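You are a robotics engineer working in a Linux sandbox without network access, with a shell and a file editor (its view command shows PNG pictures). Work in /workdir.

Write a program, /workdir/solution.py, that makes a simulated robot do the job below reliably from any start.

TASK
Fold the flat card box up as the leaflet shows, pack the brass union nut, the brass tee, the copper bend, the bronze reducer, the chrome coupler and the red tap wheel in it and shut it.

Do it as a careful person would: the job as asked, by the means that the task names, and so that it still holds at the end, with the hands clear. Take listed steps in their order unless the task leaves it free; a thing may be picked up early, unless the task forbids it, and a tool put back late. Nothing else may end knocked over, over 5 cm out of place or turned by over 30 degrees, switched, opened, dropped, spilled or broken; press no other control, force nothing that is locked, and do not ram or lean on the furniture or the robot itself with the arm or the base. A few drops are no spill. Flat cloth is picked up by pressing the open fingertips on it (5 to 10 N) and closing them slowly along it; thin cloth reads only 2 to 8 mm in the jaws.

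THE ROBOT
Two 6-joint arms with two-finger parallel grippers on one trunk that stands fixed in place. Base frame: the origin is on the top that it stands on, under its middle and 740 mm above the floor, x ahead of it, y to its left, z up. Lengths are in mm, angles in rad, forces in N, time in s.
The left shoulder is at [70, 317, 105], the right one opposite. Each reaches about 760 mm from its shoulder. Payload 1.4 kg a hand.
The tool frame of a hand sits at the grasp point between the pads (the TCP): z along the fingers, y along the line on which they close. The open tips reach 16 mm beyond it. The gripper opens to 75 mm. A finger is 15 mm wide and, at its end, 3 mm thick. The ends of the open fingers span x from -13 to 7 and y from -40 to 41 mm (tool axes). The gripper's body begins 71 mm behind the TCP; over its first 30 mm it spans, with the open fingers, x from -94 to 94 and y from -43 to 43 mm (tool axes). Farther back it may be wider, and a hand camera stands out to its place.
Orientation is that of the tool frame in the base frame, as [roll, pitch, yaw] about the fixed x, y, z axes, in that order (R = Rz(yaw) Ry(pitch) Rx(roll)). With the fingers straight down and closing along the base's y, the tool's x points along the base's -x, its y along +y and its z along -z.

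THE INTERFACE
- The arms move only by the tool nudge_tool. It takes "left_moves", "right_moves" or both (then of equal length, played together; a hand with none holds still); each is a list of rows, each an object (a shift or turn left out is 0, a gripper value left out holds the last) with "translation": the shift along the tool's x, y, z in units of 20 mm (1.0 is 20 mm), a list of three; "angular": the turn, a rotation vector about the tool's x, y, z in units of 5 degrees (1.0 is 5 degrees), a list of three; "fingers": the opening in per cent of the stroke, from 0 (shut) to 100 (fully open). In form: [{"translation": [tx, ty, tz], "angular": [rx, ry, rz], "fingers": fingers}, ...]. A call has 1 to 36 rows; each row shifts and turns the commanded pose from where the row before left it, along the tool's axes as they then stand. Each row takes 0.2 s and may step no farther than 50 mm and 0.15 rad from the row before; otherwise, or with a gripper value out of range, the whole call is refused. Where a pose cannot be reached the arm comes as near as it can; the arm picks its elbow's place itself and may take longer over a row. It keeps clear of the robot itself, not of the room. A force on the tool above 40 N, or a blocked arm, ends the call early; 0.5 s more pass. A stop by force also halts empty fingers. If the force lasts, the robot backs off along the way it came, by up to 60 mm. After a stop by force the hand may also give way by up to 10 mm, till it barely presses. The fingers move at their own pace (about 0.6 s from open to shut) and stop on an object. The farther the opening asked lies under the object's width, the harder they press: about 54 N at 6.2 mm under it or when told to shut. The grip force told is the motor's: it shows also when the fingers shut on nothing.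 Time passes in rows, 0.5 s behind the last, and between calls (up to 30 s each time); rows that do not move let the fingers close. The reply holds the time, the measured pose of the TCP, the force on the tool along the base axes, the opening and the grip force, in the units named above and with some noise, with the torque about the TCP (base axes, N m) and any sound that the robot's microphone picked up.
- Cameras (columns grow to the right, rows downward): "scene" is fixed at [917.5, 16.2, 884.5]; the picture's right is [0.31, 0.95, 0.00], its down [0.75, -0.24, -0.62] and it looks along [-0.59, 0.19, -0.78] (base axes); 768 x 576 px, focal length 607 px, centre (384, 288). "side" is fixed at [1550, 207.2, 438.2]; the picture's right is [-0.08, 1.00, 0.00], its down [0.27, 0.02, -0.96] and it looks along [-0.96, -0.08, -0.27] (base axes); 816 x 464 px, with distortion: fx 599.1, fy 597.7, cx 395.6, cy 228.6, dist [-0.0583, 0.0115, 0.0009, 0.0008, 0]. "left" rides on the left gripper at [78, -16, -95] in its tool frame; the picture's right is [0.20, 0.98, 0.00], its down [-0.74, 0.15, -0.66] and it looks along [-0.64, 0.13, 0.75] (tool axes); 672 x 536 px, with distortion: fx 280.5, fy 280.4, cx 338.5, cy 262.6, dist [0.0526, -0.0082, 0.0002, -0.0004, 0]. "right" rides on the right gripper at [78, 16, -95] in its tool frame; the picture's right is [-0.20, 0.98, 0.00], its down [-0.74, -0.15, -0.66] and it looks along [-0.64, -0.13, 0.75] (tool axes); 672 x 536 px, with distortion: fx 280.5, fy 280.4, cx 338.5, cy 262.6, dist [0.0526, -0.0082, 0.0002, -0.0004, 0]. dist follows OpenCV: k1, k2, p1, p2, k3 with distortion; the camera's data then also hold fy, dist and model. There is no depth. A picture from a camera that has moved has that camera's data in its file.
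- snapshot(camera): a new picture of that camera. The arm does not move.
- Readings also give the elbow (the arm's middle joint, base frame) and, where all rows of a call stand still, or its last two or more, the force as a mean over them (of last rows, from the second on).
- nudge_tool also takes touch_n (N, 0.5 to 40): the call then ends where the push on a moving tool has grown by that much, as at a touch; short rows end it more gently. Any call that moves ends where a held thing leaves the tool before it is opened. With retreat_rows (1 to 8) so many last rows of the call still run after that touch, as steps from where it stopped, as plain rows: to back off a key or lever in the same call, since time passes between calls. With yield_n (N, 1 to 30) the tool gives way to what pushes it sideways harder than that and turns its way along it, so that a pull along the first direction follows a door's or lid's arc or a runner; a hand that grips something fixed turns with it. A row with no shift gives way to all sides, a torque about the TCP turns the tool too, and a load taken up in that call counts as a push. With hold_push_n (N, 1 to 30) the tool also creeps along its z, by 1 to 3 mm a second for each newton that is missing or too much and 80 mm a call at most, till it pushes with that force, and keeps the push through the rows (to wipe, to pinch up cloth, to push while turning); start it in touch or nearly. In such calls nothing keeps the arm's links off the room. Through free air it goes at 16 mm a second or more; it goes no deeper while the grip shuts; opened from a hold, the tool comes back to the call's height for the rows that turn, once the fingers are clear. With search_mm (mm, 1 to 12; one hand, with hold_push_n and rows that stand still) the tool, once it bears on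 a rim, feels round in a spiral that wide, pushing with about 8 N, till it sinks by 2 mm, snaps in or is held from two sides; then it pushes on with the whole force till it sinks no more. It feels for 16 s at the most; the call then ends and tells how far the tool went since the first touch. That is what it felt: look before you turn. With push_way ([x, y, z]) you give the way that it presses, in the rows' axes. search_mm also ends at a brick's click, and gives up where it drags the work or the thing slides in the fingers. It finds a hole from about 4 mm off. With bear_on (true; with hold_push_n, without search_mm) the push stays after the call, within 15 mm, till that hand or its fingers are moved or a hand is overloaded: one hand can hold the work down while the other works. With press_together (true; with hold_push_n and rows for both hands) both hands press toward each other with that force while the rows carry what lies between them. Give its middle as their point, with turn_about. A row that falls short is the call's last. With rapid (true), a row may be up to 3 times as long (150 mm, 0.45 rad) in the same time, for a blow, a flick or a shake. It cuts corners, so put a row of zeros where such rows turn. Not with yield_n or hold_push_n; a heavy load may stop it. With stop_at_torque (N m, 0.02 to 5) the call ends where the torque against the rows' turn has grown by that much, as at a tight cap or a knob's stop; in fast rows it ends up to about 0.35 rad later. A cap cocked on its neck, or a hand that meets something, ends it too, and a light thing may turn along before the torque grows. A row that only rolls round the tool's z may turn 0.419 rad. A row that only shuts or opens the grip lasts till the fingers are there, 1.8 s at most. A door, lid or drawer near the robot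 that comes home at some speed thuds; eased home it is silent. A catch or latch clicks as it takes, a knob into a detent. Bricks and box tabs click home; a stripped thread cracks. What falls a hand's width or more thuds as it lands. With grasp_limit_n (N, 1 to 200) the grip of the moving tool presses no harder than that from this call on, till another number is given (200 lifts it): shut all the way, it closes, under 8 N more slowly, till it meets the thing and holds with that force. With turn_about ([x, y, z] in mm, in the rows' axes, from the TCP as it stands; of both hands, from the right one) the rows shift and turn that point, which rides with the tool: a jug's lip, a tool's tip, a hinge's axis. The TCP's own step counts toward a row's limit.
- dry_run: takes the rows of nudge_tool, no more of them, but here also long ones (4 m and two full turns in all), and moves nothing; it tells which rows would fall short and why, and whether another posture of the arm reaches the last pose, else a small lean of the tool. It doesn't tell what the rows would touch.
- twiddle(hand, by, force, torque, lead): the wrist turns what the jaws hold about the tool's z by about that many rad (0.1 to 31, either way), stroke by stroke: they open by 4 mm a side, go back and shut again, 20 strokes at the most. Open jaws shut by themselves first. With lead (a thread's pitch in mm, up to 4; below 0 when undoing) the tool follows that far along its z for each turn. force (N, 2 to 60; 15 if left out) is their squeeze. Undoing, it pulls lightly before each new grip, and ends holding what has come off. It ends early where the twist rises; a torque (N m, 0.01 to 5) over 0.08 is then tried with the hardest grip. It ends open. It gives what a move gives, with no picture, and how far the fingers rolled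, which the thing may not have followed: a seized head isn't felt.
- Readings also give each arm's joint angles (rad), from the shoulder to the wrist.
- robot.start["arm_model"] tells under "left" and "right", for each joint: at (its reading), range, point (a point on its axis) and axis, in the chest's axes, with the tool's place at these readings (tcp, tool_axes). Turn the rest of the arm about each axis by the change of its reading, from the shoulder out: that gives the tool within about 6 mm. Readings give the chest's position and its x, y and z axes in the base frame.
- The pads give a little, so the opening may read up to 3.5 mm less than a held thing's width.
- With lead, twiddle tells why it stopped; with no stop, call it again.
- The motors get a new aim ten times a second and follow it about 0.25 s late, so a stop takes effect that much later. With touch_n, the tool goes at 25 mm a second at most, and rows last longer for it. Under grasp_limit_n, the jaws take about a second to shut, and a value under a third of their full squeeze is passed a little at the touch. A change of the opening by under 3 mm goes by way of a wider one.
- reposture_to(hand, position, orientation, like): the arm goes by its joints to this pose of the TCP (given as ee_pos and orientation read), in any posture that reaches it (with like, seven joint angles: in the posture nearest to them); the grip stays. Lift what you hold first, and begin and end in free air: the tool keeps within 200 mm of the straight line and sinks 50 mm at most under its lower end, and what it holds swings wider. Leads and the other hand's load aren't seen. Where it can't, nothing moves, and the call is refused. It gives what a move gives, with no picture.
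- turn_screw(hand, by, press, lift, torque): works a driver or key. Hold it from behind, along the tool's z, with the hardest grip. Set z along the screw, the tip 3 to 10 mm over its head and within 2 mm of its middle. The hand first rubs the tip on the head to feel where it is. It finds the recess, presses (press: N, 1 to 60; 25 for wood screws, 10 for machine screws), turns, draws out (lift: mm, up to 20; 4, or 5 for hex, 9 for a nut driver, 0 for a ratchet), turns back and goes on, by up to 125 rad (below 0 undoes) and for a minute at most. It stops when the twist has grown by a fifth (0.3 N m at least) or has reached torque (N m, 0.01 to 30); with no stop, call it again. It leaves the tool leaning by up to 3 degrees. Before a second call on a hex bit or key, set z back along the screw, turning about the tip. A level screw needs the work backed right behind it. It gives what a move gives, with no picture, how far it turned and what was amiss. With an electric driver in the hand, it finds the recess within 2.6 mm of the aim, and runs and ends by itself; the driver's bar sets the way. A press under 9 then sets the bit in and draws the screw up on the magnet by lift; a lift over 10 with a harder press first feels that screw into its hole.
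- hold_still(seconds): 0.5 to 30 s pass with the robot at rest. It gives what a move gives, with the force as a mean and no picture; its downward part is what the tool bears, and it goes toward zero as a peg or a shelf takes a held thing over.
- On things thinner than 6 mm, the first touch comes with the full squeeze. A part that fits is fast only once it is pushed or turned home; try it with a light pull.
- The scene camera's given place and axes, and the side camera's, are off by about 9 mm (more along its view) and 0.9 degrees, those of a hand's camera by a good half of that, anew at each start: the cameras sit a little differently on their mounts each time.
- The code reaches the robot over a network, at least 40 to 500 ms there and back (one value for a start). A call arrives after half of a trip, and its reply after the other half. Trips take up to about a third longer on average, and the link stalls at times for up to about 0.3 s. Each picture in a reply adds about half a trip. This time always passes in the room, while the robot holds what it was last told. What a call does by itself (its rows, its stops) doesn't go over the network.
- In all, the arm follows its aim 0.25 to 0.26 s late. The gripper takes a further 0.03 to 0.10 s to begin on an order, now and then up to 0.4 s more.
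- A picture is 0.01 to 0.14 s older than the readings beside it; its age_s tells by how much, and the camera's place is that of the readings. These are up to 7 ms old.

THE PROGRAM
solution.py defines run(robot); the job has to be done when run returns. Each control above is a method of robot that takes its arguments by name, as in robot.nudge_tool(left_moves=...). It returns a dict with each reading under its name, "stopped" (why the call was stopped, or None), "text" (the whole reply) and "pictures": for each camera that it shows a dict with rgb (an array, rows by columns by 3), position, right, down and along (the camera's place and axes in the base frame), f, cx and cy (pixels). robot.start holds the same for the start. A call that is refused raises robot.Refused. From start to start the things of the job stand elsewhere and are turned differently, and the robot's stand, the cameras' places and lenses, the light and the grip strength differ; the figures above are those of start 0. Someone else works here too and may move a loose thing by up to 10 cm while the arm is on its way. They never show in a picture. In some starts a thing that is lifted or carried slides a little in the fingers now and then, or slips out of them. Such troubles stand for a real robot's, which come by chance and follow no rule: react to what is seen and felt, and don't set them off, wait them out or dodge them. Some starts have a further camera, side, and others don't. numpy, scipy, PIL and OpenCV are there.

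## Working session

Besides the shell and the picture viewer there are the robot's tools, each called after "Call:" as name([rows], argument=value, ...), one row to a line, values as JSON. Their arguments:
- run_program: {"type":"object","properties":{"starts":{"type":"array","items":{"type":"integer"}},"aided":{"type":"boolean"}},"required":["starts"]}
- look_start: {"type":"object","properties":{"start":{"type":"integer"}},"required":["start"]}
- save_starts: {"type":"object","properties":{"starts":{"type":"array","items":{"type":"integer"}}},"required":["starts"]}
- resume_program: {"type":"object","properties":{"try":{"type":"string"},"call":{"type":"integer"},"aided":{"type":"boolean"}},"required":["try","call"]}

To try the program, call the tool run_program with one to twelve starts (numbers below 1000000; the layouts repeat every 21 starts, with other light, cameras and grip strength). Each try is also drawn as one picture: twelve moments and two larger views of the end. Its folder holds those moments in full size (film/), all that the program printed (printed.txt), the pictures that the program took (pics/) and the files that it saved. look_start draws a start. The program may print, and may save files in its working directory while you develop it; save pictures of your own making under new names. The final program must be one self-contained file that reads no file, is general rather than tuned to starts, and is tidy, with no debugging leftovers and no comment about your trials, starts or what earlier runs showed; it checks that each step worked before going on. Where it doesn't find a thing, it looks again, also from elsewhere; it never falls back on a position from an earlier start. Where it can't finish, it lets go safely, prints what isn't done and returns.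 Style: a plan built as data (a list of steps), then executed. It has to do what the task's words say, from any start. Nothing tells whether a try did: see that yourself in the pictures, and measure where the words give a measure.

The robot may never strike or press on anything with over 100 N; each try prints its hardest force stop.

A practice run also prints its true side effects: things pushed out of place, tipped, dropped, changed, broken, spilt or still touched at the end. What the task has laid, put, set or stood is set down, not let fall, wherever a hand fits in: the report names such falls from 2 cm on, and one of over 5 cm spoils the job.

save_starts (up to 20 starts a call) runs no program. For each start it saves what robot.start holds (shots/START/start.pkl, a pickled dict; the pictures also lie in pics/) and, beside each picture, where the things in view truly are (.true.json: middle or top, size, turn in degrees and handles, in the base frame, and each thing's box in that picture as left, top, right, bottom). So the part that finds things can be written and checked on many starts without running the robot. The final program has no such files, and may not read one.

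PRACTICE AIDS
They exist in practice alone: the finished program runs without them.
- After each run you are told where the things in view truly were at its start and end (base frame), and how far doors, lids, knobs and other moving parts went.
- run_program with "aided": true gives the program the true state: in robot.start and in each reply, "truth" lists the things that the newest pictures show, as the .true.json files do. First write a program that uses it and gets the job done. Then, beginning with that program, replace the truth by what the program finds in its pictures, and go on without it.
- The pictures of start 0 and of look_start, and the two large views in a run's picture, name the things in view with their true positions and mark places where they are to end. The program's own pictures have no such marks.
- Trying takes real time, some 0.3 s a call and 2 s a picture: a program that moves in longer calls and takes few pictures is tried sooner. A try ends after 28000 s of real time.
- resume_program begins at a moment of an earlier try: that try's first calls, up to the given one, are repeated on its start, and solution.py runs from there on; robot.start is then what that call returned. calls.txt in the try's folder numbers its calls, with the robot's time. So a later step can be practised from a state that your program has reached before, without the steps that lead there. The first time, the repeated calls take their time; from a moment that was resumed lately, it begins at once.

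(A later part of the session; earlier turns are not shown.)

Call:
resume_program(try="019_start0", call=48, aided=true)

```text
start 0: the program ran to its end; ended at 180 s after 48 calls; force stops 0; side effects: carton is still touched; picture: runs/022_start0/film.png
truly, at the start (base frame, mm): flat card box middle [255.0, 144.0, 2.0], turned 40.0 degrees; brass union nut middle [527.0, 415.0, 12.0], turned -96.0 degrees; flat card box inside top [254.0, 145.0, 3.0], turned 40.0 degrees; brass tee middle [520.0, 353.0, 14.0], turned -96.0 degrees; copper bend middle [514.0, 283.0, 13.0], turned -96.0 degrees; bronze reducer middle [597.0, 408.0, 14.0], turned -96.0 degrees; chrome coupler middle [591.0, 346.0, 14.0], turned -96.0 degrees; red tap wheel middle [585.0, 284.0, 13.0], turned -96.0 degrees; pink t-shirt middle [361.0, 523.0, 35.0], its own corners (two of the hem, then the upper outer ends) [[415.0, 462.0, 2.0], [349.0, 503.0, 1.0], [419.0, 604.0, 1.0], [353.0, 428.0, 3.0]], the middle of its top edge [334.0, 625.0, 2.0], 17% lying open; flat card box right lid wing middle [223.0, 353.0, 2.0], turned to 0.0 degrees (shut 90.0, open 0.0); flat card box lid flap middle [89.0, 344.0, 2.0], turned to 0.0 degrees (shut 90.0, open 0.0); flat card box lid middle [141.0, 281.0, 2.0], turned to -0.0 degrees (shut 90.0, open 0.0); flat card box right back ear middle [289.0, 290.0, 2.0], turned to 0.0 degrees (shut 90.0, open 0.0); flat card box inner wall middle [346.0, 34.0, 2.0], turned to 0.0 degrees (shut 90.0, open 0.0); flat card box back wall middle [197.0, 214.0, 2.0], turned to -0.0 degrees (shut 90.0, open 0.0); flat card box left front ear middle [224.0, -5.0, 2.0], turned to -0.0 degrees (shut 90.0, open 0.0)
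truly, at the end (base frame, mm): flat card box middle [332.0, -41.0, 1.0], turned 50.0 degrees; brass union nut middle [527.0, 415.0, 12.0], turned -96.0 degrees; flat card box inside top [331.0, -40.0, 3.0], turned 50.0 degrees; brass tee middle [520.0, 353.0, 14.0], turned -96.0 degrees; copper bend middle [514.0, 283.0, 13.0], turned -96.0 degrees; bronze reducer middle [597.0, 408.0, 14.0], turned -96.0 degrees; chrome coupler middle [591.0, 346.0, 14.0], turned -96.0 degrees; red tap wheel middle [585.0, 284.0, 13.0], turned -96.0 degrees; flat card box left side middle [267.0, -119.0, 24.0], turned to 78.6 degrees (shut 90.0, open 0.0); flat card box back wall middle [262.0, 18.0, 2.0], turned to 0.1 degrees (shut 90.0, open 0.0); flat card box right back ear middle [325.0, 64.0, 28.0], turned to 73.1 degrees (shut 90.0, open 0.0); flat card box right side middle [397.0, 36.0, 24.0], turned to 79.3 degrees (shut 90.0, open 0.0); flat card box left back ear middle [229.0, -55.0, 28.0], turned to 79.0 degrees (shut 90.0, open 0.0); flat card box right front ear middle [433.0, -31.0, 29.0], turned to 80.1 degrees (shut 90.0, open 0.0); flat card box left front ear middle [339.0, -143.0, 29.0], turned to 79.0 degrees (shut 90.0, open 0.0); flat card box front wall middle [402.0, -101.0, 1.0], turned to -0.3 degrees (shut 90.0, open 0.0)
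truly, parts that move: flat card box right lid wing turns from 90 (shut) to 0 (open) degrees: 0 at the start, 0 to 0 on the way, 0 at the end; flat card box lid flap turns from 90 (shut) to 0 (open) degrees: 0 at the start, 0 to 0 on the way, 0 at the end; flat card box lid turns from 90 (shut) to 0 (open) degrees: -0 at the start, -0 to -0 on the way, -0 at the end; flat card box right back ear turns from 90 (shut) to 0 (open) degrees: 0 at the start, -1.1 to 129.9 on the way, 73.1 at the end; flat card box inner wall turns from 90 (shut) to 0 (open) degrees: 0 at the start, 0 to 0 on the way, -0 at the end; flat card box back wall turns from 90 (shut) to 0 (open) degrees: -0 at the start, -0 to 0.1 on the way, 0.1 at the end; flat card box left front ear turns from 90 (shut) to 0 (open) degrees: -0 at the start, -1.2 to 140.2 on the way, 79 at the end; flat card box right side turns from 90 (shut) to 0 (open) degrees: 79 at the start, 73.7 to 92 on the way, 79.3 at the end
    l 332 -43 1 50.0 0 ls=80 rs=79 rfe=-1 lfe=-1 lbe=-1
   table frame [-50.2  36.1] 5.0
   l Fj [-0.2 -0.9 -0.4] told [-0.2 -2.5  0.8] at [65.  80.9 16.7]
    l 332 -42 1 50.0 0 rbe=74 ls=80 rs=89 lfe=-1 lbe=-1
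   l Fj [ 0.4 -0.6 -2.1] told [-0.4 -1.7  0.5] at [70.  44.3 17.5]
    l 332 -42 1 50.0 0 rbe=130 ls=80 rs=78 lfe=-1 lbe=-1
    l 332 -42 1 50.0 0 ls=80 rbe=73 lfe=-1 lbe=-1 rs=74
ik short by 0.1, tilt 0
ik short by 0.1, tilt 2
   l Fj [0.  0.7 0.8] told [-0.1  1.2 -0.5] at [ 58.5 -83.7  14.9]
    l 332 -42 1 50.0 0 rfe=83 ls=80 rs=92 lfe=-1 lbe=-1
   l Fj [0.3 0.2 1. ] told [ 0.5  3.3 -0.5] at [ 71.9 -40.8  18.3]
    l 332 -42 1 50.0 0 rfe=142 ls=80 rs=81 lfe=-1 lbe=-1
    l 332 -42 1 50.0 0 ls=80 rfe=80 lfe=-1 lbe=-1 rs=74
    l 332 -42 1 50.0 0 ls=80 rs=79 lfe=-1 lbe=-1 rbe=73 rfe=80
MARK re call 70 t 130.3
    s 332 -41 2 50.0 0 rbe=73 ls=80 rs=79 lbe=-1 rfe=80 lfe=-1
   table frame [-48.8  37.5] 5.0
   r Fj [ 0.3 -1.  -2.1] told [ 2.1 -1.1  0.5] at [-68.   82.8  16.3]
    r 332 -41 1 50.0 0 lbe=71 rbe=73 rs=79 ls=85 rfe=80
   r Fj [ 0.3 -1.1 -2.2] told [-1.6 -1.7 -0.5] at [-74.5  48.5  15.6]
    r 332 -41 1 50.0 0 lbe=140 ls=75 rbe=73 rs=79 rfe=80
    r 332 -41 1 50.0 0 lbe=79 rbe=73 rs=79 ls=73 rfe=80
   r Fj [ 0.3  1.  -1.4] told [ 2.4 -0.2  0.2] at [-67.3 -82.6  16.4]
    r 332 -41 1 50.0 0 lfe=66 rbe=73 rs=79 ls=87
   r Fj [-0.3  0.7 -0.6] told [-1.2  2.1 -1. ] at [-73.3 -46.8  15. ]
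    r 332 -41 1 50.0 0 lfe=140 ls=76 rbe=73 rs=79 rfe=80
    r 332 -41 1 50.0 0 lfe=79 rbe=73 rs=79 ls=74 rfe=80 lbe=79
    r 332 -41 1 50.0 0 ls=79 rbe=73 rs=79 lbe=79 rfe=80 lfe=79
MARK le call 95 t 178.9
    s 332 -41 1 50.0 0 ls=79 rbe=73 rs=79 lbe=79 rfe=80 lfe=79
```

```bash
cd /workdir && wc -l *.py
```

```text
Table edge (start 0, measured): (x-y)/1.414=301.3. Table frame: u=(x+y)/1.414-254.6, v=301.3-(x-y)/1.414: left base (0,471), right base (-424,47), pole (-255,301), tray ~(325,150)
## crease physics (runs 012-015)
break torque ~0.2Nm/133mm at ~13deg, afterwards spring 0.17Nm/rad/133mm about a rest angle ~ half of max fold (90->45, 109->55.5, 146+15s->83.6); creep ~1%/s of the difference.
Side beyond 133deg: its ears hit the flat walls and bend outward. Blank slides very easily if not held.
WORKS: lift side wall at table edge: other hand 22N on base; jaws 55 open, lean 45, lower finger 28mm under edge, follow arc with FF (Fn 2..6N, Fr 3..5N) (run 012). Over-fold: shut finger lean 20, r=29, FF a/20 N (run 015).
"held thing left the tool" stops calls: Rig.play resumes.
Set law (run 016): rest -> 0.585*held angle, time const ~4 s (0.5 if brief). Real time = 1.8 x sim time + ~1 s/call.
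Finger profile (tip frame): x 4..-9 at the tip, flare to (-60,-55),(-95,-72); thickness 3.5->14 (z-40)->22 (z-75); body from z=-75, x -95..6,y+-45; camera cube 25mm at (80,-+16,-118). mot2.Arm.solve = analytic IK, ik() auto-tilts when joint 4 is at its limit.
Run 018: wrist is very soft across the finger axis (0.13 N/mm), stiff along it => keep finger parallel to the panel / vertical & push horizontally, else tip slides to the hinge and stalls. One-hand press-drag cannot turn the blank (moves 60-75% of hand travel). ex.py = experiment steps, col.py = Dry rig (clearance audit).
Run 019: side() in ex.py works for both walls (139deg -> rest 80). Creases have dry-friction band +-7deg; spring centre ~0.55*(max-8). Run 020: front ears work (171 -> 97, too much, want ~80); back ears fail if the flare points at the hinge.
   62 col.py
   77 ex.py
   64 fit0.py
   28 fit1.py
   27 geo.py
   12 mont.py
   87 mot.py
  162 mot2.py
    6 off.py
    5 solution.py
    3 t.py
  533 total
```

```bash
cd /workdir && cat mot2.py && cat ex.py && cat solution.py
```

```text
import re, numpy as np, pickle, time, os, math, cv2
D=np.radians
def rv(v): return cv2.Rodrigues(np.asarray(v,float))[0]
def lg(R):
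    w=np.array([R[2,1]-R[1,2],R[0,2]-R[2,0],R[1,0]-R[0,1]])/2; s=np.linalg.norm(w); c=(np.trace(R)-1)/2
    if s<1e-6: return w if c>0 else cv2.Rodrigues(np.ascontiguousarray(R))[0].ravel()
    return w/s*math.atan2(s,c)
def rot(ax,deg): return rv(np.eye(3)['xyz'.index(ax)]*D(deg))
def mk(p,R=np.eye(3)):
    T=np.eye(4); T[:3,:3]=R; T[:3,3]=p; return T
inv=np.linalg.inv
DOWN=np.diag([-1.,1,-1])
def hand(head,pitch=0,roll=0):
    "heading = way the camera looks; pitch>0 fingers lean forward; roll>0 fingers lean to the left"
    return rot('z',head)@rot('y',-pitch)@rot('x',roll)@DOWN
def lean(head,way,amount):
    "heading as in hand(); fingers point toward compass direction way by amount degrees"
    return rv(D(amount)*np.array([np.sin(D(way)),-np.cos(D(way)),0]))@hand(head)
def read(r,h):
    a=np.degrees(r[h+'_orientation']); return mk(r[h+'_ee_pos'],rot('z',a[2])@rot('y',a[1])@rot('x',a[0]))
def joints(r,h): return np.array(r[h+'_joint angles'])[[0,1,3,4,5,6]]
def lerp(A,B,t): return mk(A[:3,3]*(1-t)+B[:3,3]*t,rv(lg(B[:3,:3]@A[:3,:3].T)*t)@A[:3,:3])
def span(A,B,step,turn): return max(np.linalg.norm(A[:3,3]-B[:3,3])/step,np.linalg.norm(lg(A[:3,:3].T@B[:3,:3]))/turn)
H=('left','right')
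np.set_printoptions(precision=1,suppress=True,linewidth=200)
TIP=mk([0,0,16]); KP=np.array([80,80,80,10,10,10.])
class Arm:
    def __init__(s,name,start):
        m=start['arm_model'][name]; chest=np.array(start['chest position']); s.name=name
        k=[0,1,3,4,5,6]
        s.at=np.array(m['at'])[k]; s.ax=np.array(m['axis'])[k]; s.ax/=np.linalg.norm(s.ax,axis=1)[:,None]
        s.pt=np.array(m['point'])[k]+chest; s.rng=np.array(m['range'])[k]
        u,_,v=np.linalg.svd(np.array(m['tool_axes']).T); s.T0=mk(np.array(m['tcp'])+chest,u@v)
        s.x=np.zeros(23); s.lag=D([.36,.8,.8,.5,.4,.45]); s.side=np.zeros(6)
        s.cmd=s.fk(s.at)[0]; s.want=s.at.copy()
    def fk(s,q):
        T=np.eye(4); A=np.empty((6,3));P=np.empty((6,3))
        for i,(a,p,d) in enumerate(zip(s.ax,s.pt,np.asarray(q)-s.at)):
            A[i]=T[:3,:3]@a;P[i]=T[:3,:3]@p+T[:3,3]
            R=rv(a*d); T=T@mk(p-R@p,R)
        return T@s.T0,A,P
    def grav(s,q):
        T,A,P=s.fk(q)
        c=np.array([(P[1]+P[2])/2,(P[2]+P[3])/2,(P[3]+P[4])/2,P[5],(T@[-40,0,-90,1])[:3]]); m=np.array([1.4,1,.45,.4,.7])
        d=((c[None]-P[:,None])*(m*(np.arange(1,6)>=np.arange(6)[:,None]))[...,None]).sum(1)
        return 9.81e-3*(d[:,0]*A[:,1]-d[:,1]*A[:,0])
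    def true(s,q,x=None):
        x=s.x if x is None else x
        T,A,P=s.fk(q+D(x[:6]+x[6:12]*s.grav(q)))
        B=mk(x[12:15],rv(D([x[15],x[16],0])))
        return B@T@mk(x[17:20],rv(D(x[20:23])))@TIP,A,P+x[12:15]
    def solve(s,G):
        W=(G@[-44,0,-182.2,1])[:3]-s.pt[0]; az=math.atan2(W[1],W[0]); R=rv([0,0,-az])@G[:3,:3]
        phi=math.atan2(R[0,2],R[2,2])%(2*np.pi); side=math.asin(R[1,2])
        x,z=math.hypot(W[0],W[1])-20-74*math.sin(phi),W[2]-40.9-74*math.cos(phi); d=math.hypot(x,z)
        bend=math.acos(np.clip((d*d-264**2-252.3**2)/(2*264*252.3),-1,1))
        q2=math.atan2(x,z)-math.atan2(252.3*math.sin(bend),264+252.3*math.cos(bend)); q3=bend+.2402
        R=rv([side,0,0])@rv([0,-phi,0])@R
        k=1 if s.name=='right' else -1
        return np.array([k*az,q2,q3,phi-q2-q3,np.pi/2-k*side,k*math.atan2(R[1,0],R[0,0])])
    def ik(s,G,q=None):
        lo,hi=s.rng[:,0]+.03,s.rng[:,1]-.03
        for tilt in np.arange(0,45,.5):
            N=G; q=s.solve(G)
            if tilt:
                W=G[:3,3]-s.pt[0]; n=np.array([W[1],-W[0],0]); N=mk(G[:3,3],rv(n/np.linalg.norm(n)*D(tilt))@G[:3,:3]); q=s.solve(N)
            if q[3]>hi[3]+.15 or q[2]<.3: continue
            for i in range(4): q=s.solve(N@inv(s.true(q)[0])@s.fk(q)[0]@TIP)
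            if q[3]<=hi[3]-.02 and q[2]>.55: break
        q=np.clip(q,lo,hi); T=s.true(q)[0]; s.tilt=tilt
        return q,np.linalg.norm(T[:3,3]-G[:3,3])+100*np.linalg.norm(lg(T[:3,:3]@N[:3,:3].T))
    def jac(s,q):
        T,A,P=s.true(q); return np.cross(A,T[:3,3]-P).T/1000
    def row(s,q,still=False):
        F=q[6:] if len(q)>6 else np.zeros(3); q=q[:6]; s.F=F
        if not still: s.side=np.clip(s.side+(q-s.want)/D(.15),-1,1)
        s.want=q; s.qc=q+s.side*s.lag+s.jac(q).T@F/KP; G=s.fk(s.qc)[0]; d=inv(s.cmd)@G; s.cmd=G
        k=max(1,np.linalg.norm(d[:3,3])/49,np.linalg.norm(lg(d[:3,:3]))/.148)
        if k>1: s.cmd=G@inv(d); d=lerp(np.eye(4),d,1/k); s.cmd=s.cmd@d
        return {'translation':(d[:3,3]/20).tolist(),'angular':(lg(d[:3,:3])/D(5)).tolist()}
    def aim(s): return s.true(s.want)[0]
class Rig:
    def __init__(s,robot,resume=None):
        s.robot=robot; s.r=robot.start; s.log=[]; s.calls=0; s.B=np.eye(4); s.marks={}
        if resume:
            s.arm,s.B,s.calls=pickle.load(open('/workdir/runs/'+resume[0]+'/marks.pkl','rb'))[resume[1]]
        else: s.arm={h:Arm(h,s.r) for h in H}
    def mark(s,name):
        s.marks[name]=pickle.loads(pickle.dumps((s.arm,s.B,s.calls))); pickle.dump(s.marks,open('marks.pkl','wb')); print('MARK',name,'call',s.calls,'t',s.r['clock'])
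    def at(s,h): return s.arm[h].true(joints(s.r,h))[0]
    def atb(s,h): return (inv(s.B)@s.at(h))[:3,3]
    def play(s,paths,grip={},still=False,**kw):
        n=max(len(p) for p in paths.values())
        i=0
        while i<n:
            a={}
            for h,p in paths.items():
                rows=[s.arm[h].row(p[min(j,len(p)-1)],still) for j in range(i,min(n,i+36))]
                if h in grip: rows[0]['fingers']=float(grip[h])/0.75
                a[h+'_moves']=rows
            s.r=s.robot.nudge_tool(**a,**kw); s.calls+=1
            short=[l for l in s.r['text'].split('\n') if not l.startswith(('left_','right_','chest','clock')) and 'joints allow' not in l and 'so far' not in l]
            if short: print('!!',short)
            if s.r['stopped'] and 'left the tool' in s.r['stopped']:
                for h in paths: s.arm[h].cmd=read(s.r,h); s.arm[h].want=joints(s.r,h); s.arm[h].side*=0
                i+=max(int(re.search(r'row (\d+)',s.r['text']).group(1))-1,0); continue
            if s.r['stopped'] or any('reach' in l for l in short):
                for h in paths: s.arm[h].cmd=read(s.r,h); s.arm[h].want=joints(s.r,h); s.arm[h].side*=0
                s.snap('scene'); s.save(); raise SystemError('stopped')
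            i+=36
        return True
    def go(s,step=30,turn=0.10,grip={},opt={},**way):
        way={h:[(x if isinstance(x,tuple) else (x,np.zeros(3))) for x in (w if isinstance(w,list) else [w])] for h,w in way.items()}
        way={h:[(s.B@x,s.B[:3,:3]@F) for x,F in w] for h,w in way.items()}
        paths={h:[s.arm[h].want] for h in way}; cur={h:(s.arm[h].aim(),getattr(s.arm[h],'F',np.zeros(3))) for h in way}; worst=0; tilt=0
        for k in range(max(len(w) for w in way.values())):
            nxt={h:w[min(k,len(w)-1)] for h,w in way.items()}
            n=max(1,int(np.ceil(max(span(cur[h][0],nxt[h][0],step,turn)+np.linalg.norm(cur[h][1]-nxt[h][1])/3 for h in way)-1e-6)))
            for h in way:
                for i in range(n):
                    t=(i+1)/n; q,e=s.arm[h].ik(lerp(cur[h][0],nxt[h][0],t),paths[h][-1][:6]); paths[h].append(np.r_[q,cur[h][1]*(1-t)+nxt[h][1]*t]); worst=max(worst,e); tilt=max(tilt,s.arm[h].tilt)
            cur=nxt
        if worst>1 or tilt: print('ik short by %.1f, tilt %.0f'%(worst,tilt))
        return s.play({h:p[1:] for h,p in paths.items()},grip,**opt)
    def dj(s,h):
        a=s.arm[h]; q=joints(s.r,h); J=a.jac(q); tau=(a.qc-q)*KP; w=1/(a.lag*KP)
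        F=np.linalg.lstsq(J.T*w[:,None],tau*w,rcond=None)[0]
        print('  ',h[0],'Fj',F@s.B[:3,:3],'told',-np.array(s.r[h+'_contact_force'])@s.B[:3,:3],'at',s.atb(h))
    def joint(s,grip={},**goal):
        qs={h:s.arm[h].ik(s.B@G)[0] for h,G in goal.items()}
        for n in range(1,80):
            paths={h:[s.arm[h].want+(q-s.arm[h].want)*i/n for i in range(n+1)] for h,q in qs.items()}
            if all(span(s.arm[h].fk(a)[0],s.arm[h].fk(b)[0],42,.13)<1 for h,p in paths.items() for a,b in zip(p,p[1:])): break
        return s.play({h:p[1:] for h,p in paths.items()},grip)
    def settle(s,*hs):
        for h in hs:
            a=s.arm[h]; e=a.want-joints(s.r,h); big=np.abs(e)>D(.12)
            a.side=np.where(big,np.where(np.sign(e)==np.sign(a.side),a.side+e/a.lag,np.sign(e)*.9),a.side)
        s.play({h:[s.arm[h].want] for h in hs},still=True)
    def grip(s,**g): return s.play({h:[s.arm[h].want] for h in g},g)
    def tell(s,t=''):
        print(t,*['| %s at %s aim %s F %s w %.1f'%(h[0],s.atb(h),(inv(s.B)@s.arm[h].aim())[:3,3],s.r[h+'_contact_force'],s.r[h+'_gripper_width']) for h in H])
    def snap(s,c,show=True):
        r=s.robot.snapshot(camera=c); p=r['pictures'][c]; s.calls+=1
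        s.log.append(dict(cam=c,pic=p,r={k:v for k,v in s.r.items() if k not in('pictures',)},tip={h:s.at(h) for h in H},truth=r.get('truth'),B=s.B.copy()))
        s.truth={t['name']:t for t in r.get('truth') or []}
        if show:
            b=s.truth.get('flat card box',{})
            print('   ',c[0],*[round(x) for x in b.get('centre',[])],b.get('yaw'),b.get('tilt'),' '.join('%s=%.0f'%(''.join(w[0] for w in n[14:].split()) if n!='flat card box lid' else 'lid',t['now']) for n,t in s.truth.items() if abs(t.get('now',0))>1))
        return p
    def rebox(s,c='scene'):
        s.snap(c); b=s.truth['flat card box']; s.B=mk([*b['centre'][:2],0],rot('z',b['yaw'])); print('   table frame',(inv(TAB)@s.B)[:2,3],b['yaw']-45)
    def wait(s,t): s.r=s.robot.hold_still(seconds=t); s.calls+=1
    def save(s): pickle.dump(s.log,open('log.pkl','wb'))
def dev0(g):
    g.arm['left'].x=np.r_[[0,-.67,-1.63,-2.8,1.77,-4.12],[0,.05,.44,.52,.43,.75],[-10.36,-5.91,1.48,.38,.13],np.zeros(6)]
    g.arm['right'].x=np.r_[[.77,-2.17,.48,.66,1.59,2.39],[0,.1,.13,.41,1.29,.07],[7.17,3.44,-3.77,.24,-.19],np.zeros(6)]
    g.B=mk([254.6,144.3,0],rot('z',40))
TAB=mk([(254.6+301.3)/2**.5,(254.6-301.3)/2**.5,0],rot('z',45))
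def rebox(g,c='scene'):
    g.snap(c); T=g.truth; b=T['flat card box']; yaw=b['yaw']
    g.B=mk([*b['centre'][:2],0],rot('z',yaw)); print('box in table frame',(inv(TAB)@g.B)[:2,3],yaw-45)
from mot2 import *
def drag(g,u=-55,v=35):
    RL=hand(-90)
    g.joint(left=mk([300,230,190],hand(-20,15))) if 0 else None
    for i in range(4):
        G=inv(g.B)@TAB@mk([u,v,0]); d=G[:2,3]; yaw=np.degrees(np.arctan2(G[1,0],G[0,0]))
        if np.linalg.norm(d)<4 and abs(yaw)<2: break
        (g.joint if i==0 else g.go)(left=mk([0,70,30],RL))
        g.go(left=[mk([0,70,6],RL),(mk([0,70,3],RL),[0,0,-4])],step=15)
        E=G@mk([0,70,3],RL); m=E[:3,3]-[0,70,3]; n=np.linalg.norm(m); E[:3,3]+=m/n*min(n*.2+5,n)
        g.go(left=(E,[0,0,-4]+m/n*1.5),step=14); g.dj('left')
        g.go(left=[E,mk([0,0,27])@E],step=14)
        g.rebox()
def side(g,s):
    "s=-1 left wall by the right hand; s=+1 right wall by the left hand"
    h,o=('right','left') if s<0 else ('left','right'); way=0 if s<0 else 180; w=38; pitch=5 if s<0 else 22
    def dn(a): c,sn=np.cos(D(a)),np.sin(D(a)); return np.array([-s*c,0,-sn]),np.array([-s*sn,0,c])
    def P(a):
        af=np.clip(a,45,85); d,n=dn(a); df,nf=dn(af); y=np.interp(a,[20,90],[-58,-45]); hinge=np.array([s*96.5,y,1.5])
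        tip=hinge-45*d-1.5*n+22*df if a<=45 else hinge-np.interp(a,[45,90,135],[23,27,32])*d-np.interp(a,[90,135],[1.5,3])*n
        Fn=np.interp(a,[0,5,10,20,45,80,95,135],[0,2,3.5,4,4,5,6.5,7.5]); Fr=np.interp(a,[0,5,10,20,30,45,90,135],[0,3,5,4,2.5,0,0,-3])
        return mk(tip+w/2*nf,lean(-90,way,90-af)@rot('y',-pitch)),Fn*n+Fr*d
    RO=lean(-90,-140,33) if s<0 else lean(-80,0,33); at=[-s*15,10]
    g.go(**{o:[mk(at+[70],RO),mk(at+[6],RO),(mk(at+[3],RO),[0,0,-24])]},grip={o:0}); g.dj(o)
    g.joint(**{h:mk([s*50,-5,60])@P(0)[0]},grip={h:w})
    g.go(**{h:[mk([s*30,0,0])@P(0)[0],P(0)[0]]},step=15); g.dj(h)
    g.go(**{h:[P(a) for a in (3,5,8,10,15,20,25,30,35,40,45)]},step=6); g.dj(h); g.snap(h)
    g.go(**{h:[P(a) for a in range(55,96,10)]},step=8); g.dj(h); g.snap(h)
    g.go(**{h:[P(a) for a in range(105,136,10)]},step=8); g.wait(3); g.dj(h); g.snap(h)
    g.go(**{h:[P(a)[0] for a in (115,95,80)]+[P(80)[0]@mk([0,0,-45])]},step=12); g.snap(h)
def ear(g,s,e):
    "e=-1 front, +1 back"
    h='right' if s<0 else 'left'; way=0 if s<0 else 180
    def P(b,z=None,r=34):
        d=np.array([-s*np.sin(D(b)),e*np.cos(D(b)),0]); n=np.array([-s*np.cos(D(b)),-e*np.sin(D(b)),0])
        R=lean(90*e,way,np.interp(b,[30,90],[18,8])); off=7; zz=16; F=np.interp(b,[-20,0,20,90,150],[0,2,1.5,1,1.5])
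        if s>0 and e>0:
            R=lean(np.interp(b,[60,135],[175,225]),np.interp(b,[20,110],[180,270]),np.interp(b,[20,100],[35,15])); off=np.interp(b,[20,70],[13,7]); r=36
        if s>0 and e<0:
            R=lean(-90,180,np.interp(b,[40,110],[30,0]))@rot('y',-20); r=np.interp(b,[40,110],[44,38]); off=np.interp(b,[40,90,130],[7,13,9]); zz=np.interp(b,[40,90],[16,22]); F+=np.interp(b,[-20,0],[0,.5])
        return mk(np.array([s*np.interp(b,[0,90,150],[96,99,102]),e*65.8,z or zz])+r*d-off*n,R),n*F
    g.joint(**{h:P(-40,75)[0]},grip={h:0}); g.go(**{h:P(-40)[0]},step=25)
    g.go(**{h:[P(b) for b in range(-20,71,10)]},step=8); g.dj(h); g.snap(h)
    g.go(**{h:[P(b) for b in range(80,131,10)]},step=8); g.wait(2); g.dj(h); g.snap(h)
    g.go(**{h:[P(105)[0],P(95,70)[0]]},step=15); g.snap(h)
def nudge(g,s):
    h='right' if s<0 else 'left'; R=(inv(g.B)@g.arm[h].aim())[:3,:3]
    g.go(**{h:[mk([s*135,0,70],R),mk([s*135,0,25],R),mk([s*105,0,25],R),mk([s*135,0,70],R)]},step=20); g.snap(h)
def release(g,h,up=70):
    T=inv(g.B)@g.arm[h].aim(); g.go(**{h:[T,mk([0,0,up])@T]})
def sides(g):
    side(g,-1); g.mark('ls')
    release(g,'left'); g.go(left=mk([120,40,90],lean(-90,-140,30))); g.rebox()
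    side(g,1); g.mark('rs')

def ears(g):
    RO=lean(-80,0,30); g.go(right=[mk([-15,10,10],RO),mk([-45,0,10],RO),(mk([-45,0,3],RO),[0,0,-18])])
    g.rebox('left'); ear(g,1,1); ear(g,1,-1); nudge(g,1); g.mark('re')
    g.go(left=mk([90,40,90],lean(-90,-140,30)))
    release(g,'right'); g.go(right=mk([-130,30,80],lean(0,0,15))); g.rebox()
    RO=lean(-90,-140,30); g.go(left=[mk([10,10,70],RO),mk([10,10,6],RO),(mk([10,10,3],RO),[0,0,-20])])
    ear(g,-1,1); ear(g,-1,-1); nudge(g,-1); g.mark('le')

def front(g):
    RO=lean(-150,-90,38); T=inv(g.B)@g.arm['left'].aim()
    g.go(left=[T,mk([0,0,12])@T,mk([15,25,15],RO),(mk([15,25,3],RO),[0,0,-24])]); g.dj('left')
    def dn(a): c,sn=np.cos(D(a)),np.sin(D(a)); return np.array([0,-c,sn]),np.array([0,sn,c])
    # lift: lower finger under the flap's left edge
    w=38
    def P(a):
        d,n=dn(a); R=lean(-90,0,45); df,nf=np.array([.707,0,-.707]),np.array([.707,0,.707])
        edge=np.array([-93,-69.2,1.5])+72*d-1.5*n
        return mk(edge+22*df+w/2*nf,R),n*np.interp(a,[0,5,10,20,90],[0,2,3.5,3,3])+np.array([1,0,0])*np.interp(a,[0,10,45,90],[0,3,2,0])
    g.joint(right=mk([-50,0,70])@P(0)[0],grip=dict(right=w))
    g.go(right=[mk([-30,0,0])@P(0)[0],P(0)[0]],step=18); g.dj('right'); g.snap('right')
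    g.go(right=[P(a) for a in (3,5,8,10,15,20,25,30)],step=6); g.dj('right'); g.snap('right')
    g.mark('f30')
import sys; sys.path.insert(0,'/workdir')
from ex import *
def run(robot):
    g=Rig(robot,('019_start0','rs'))
    ears(g); g.snap('scene'); g.save()
```

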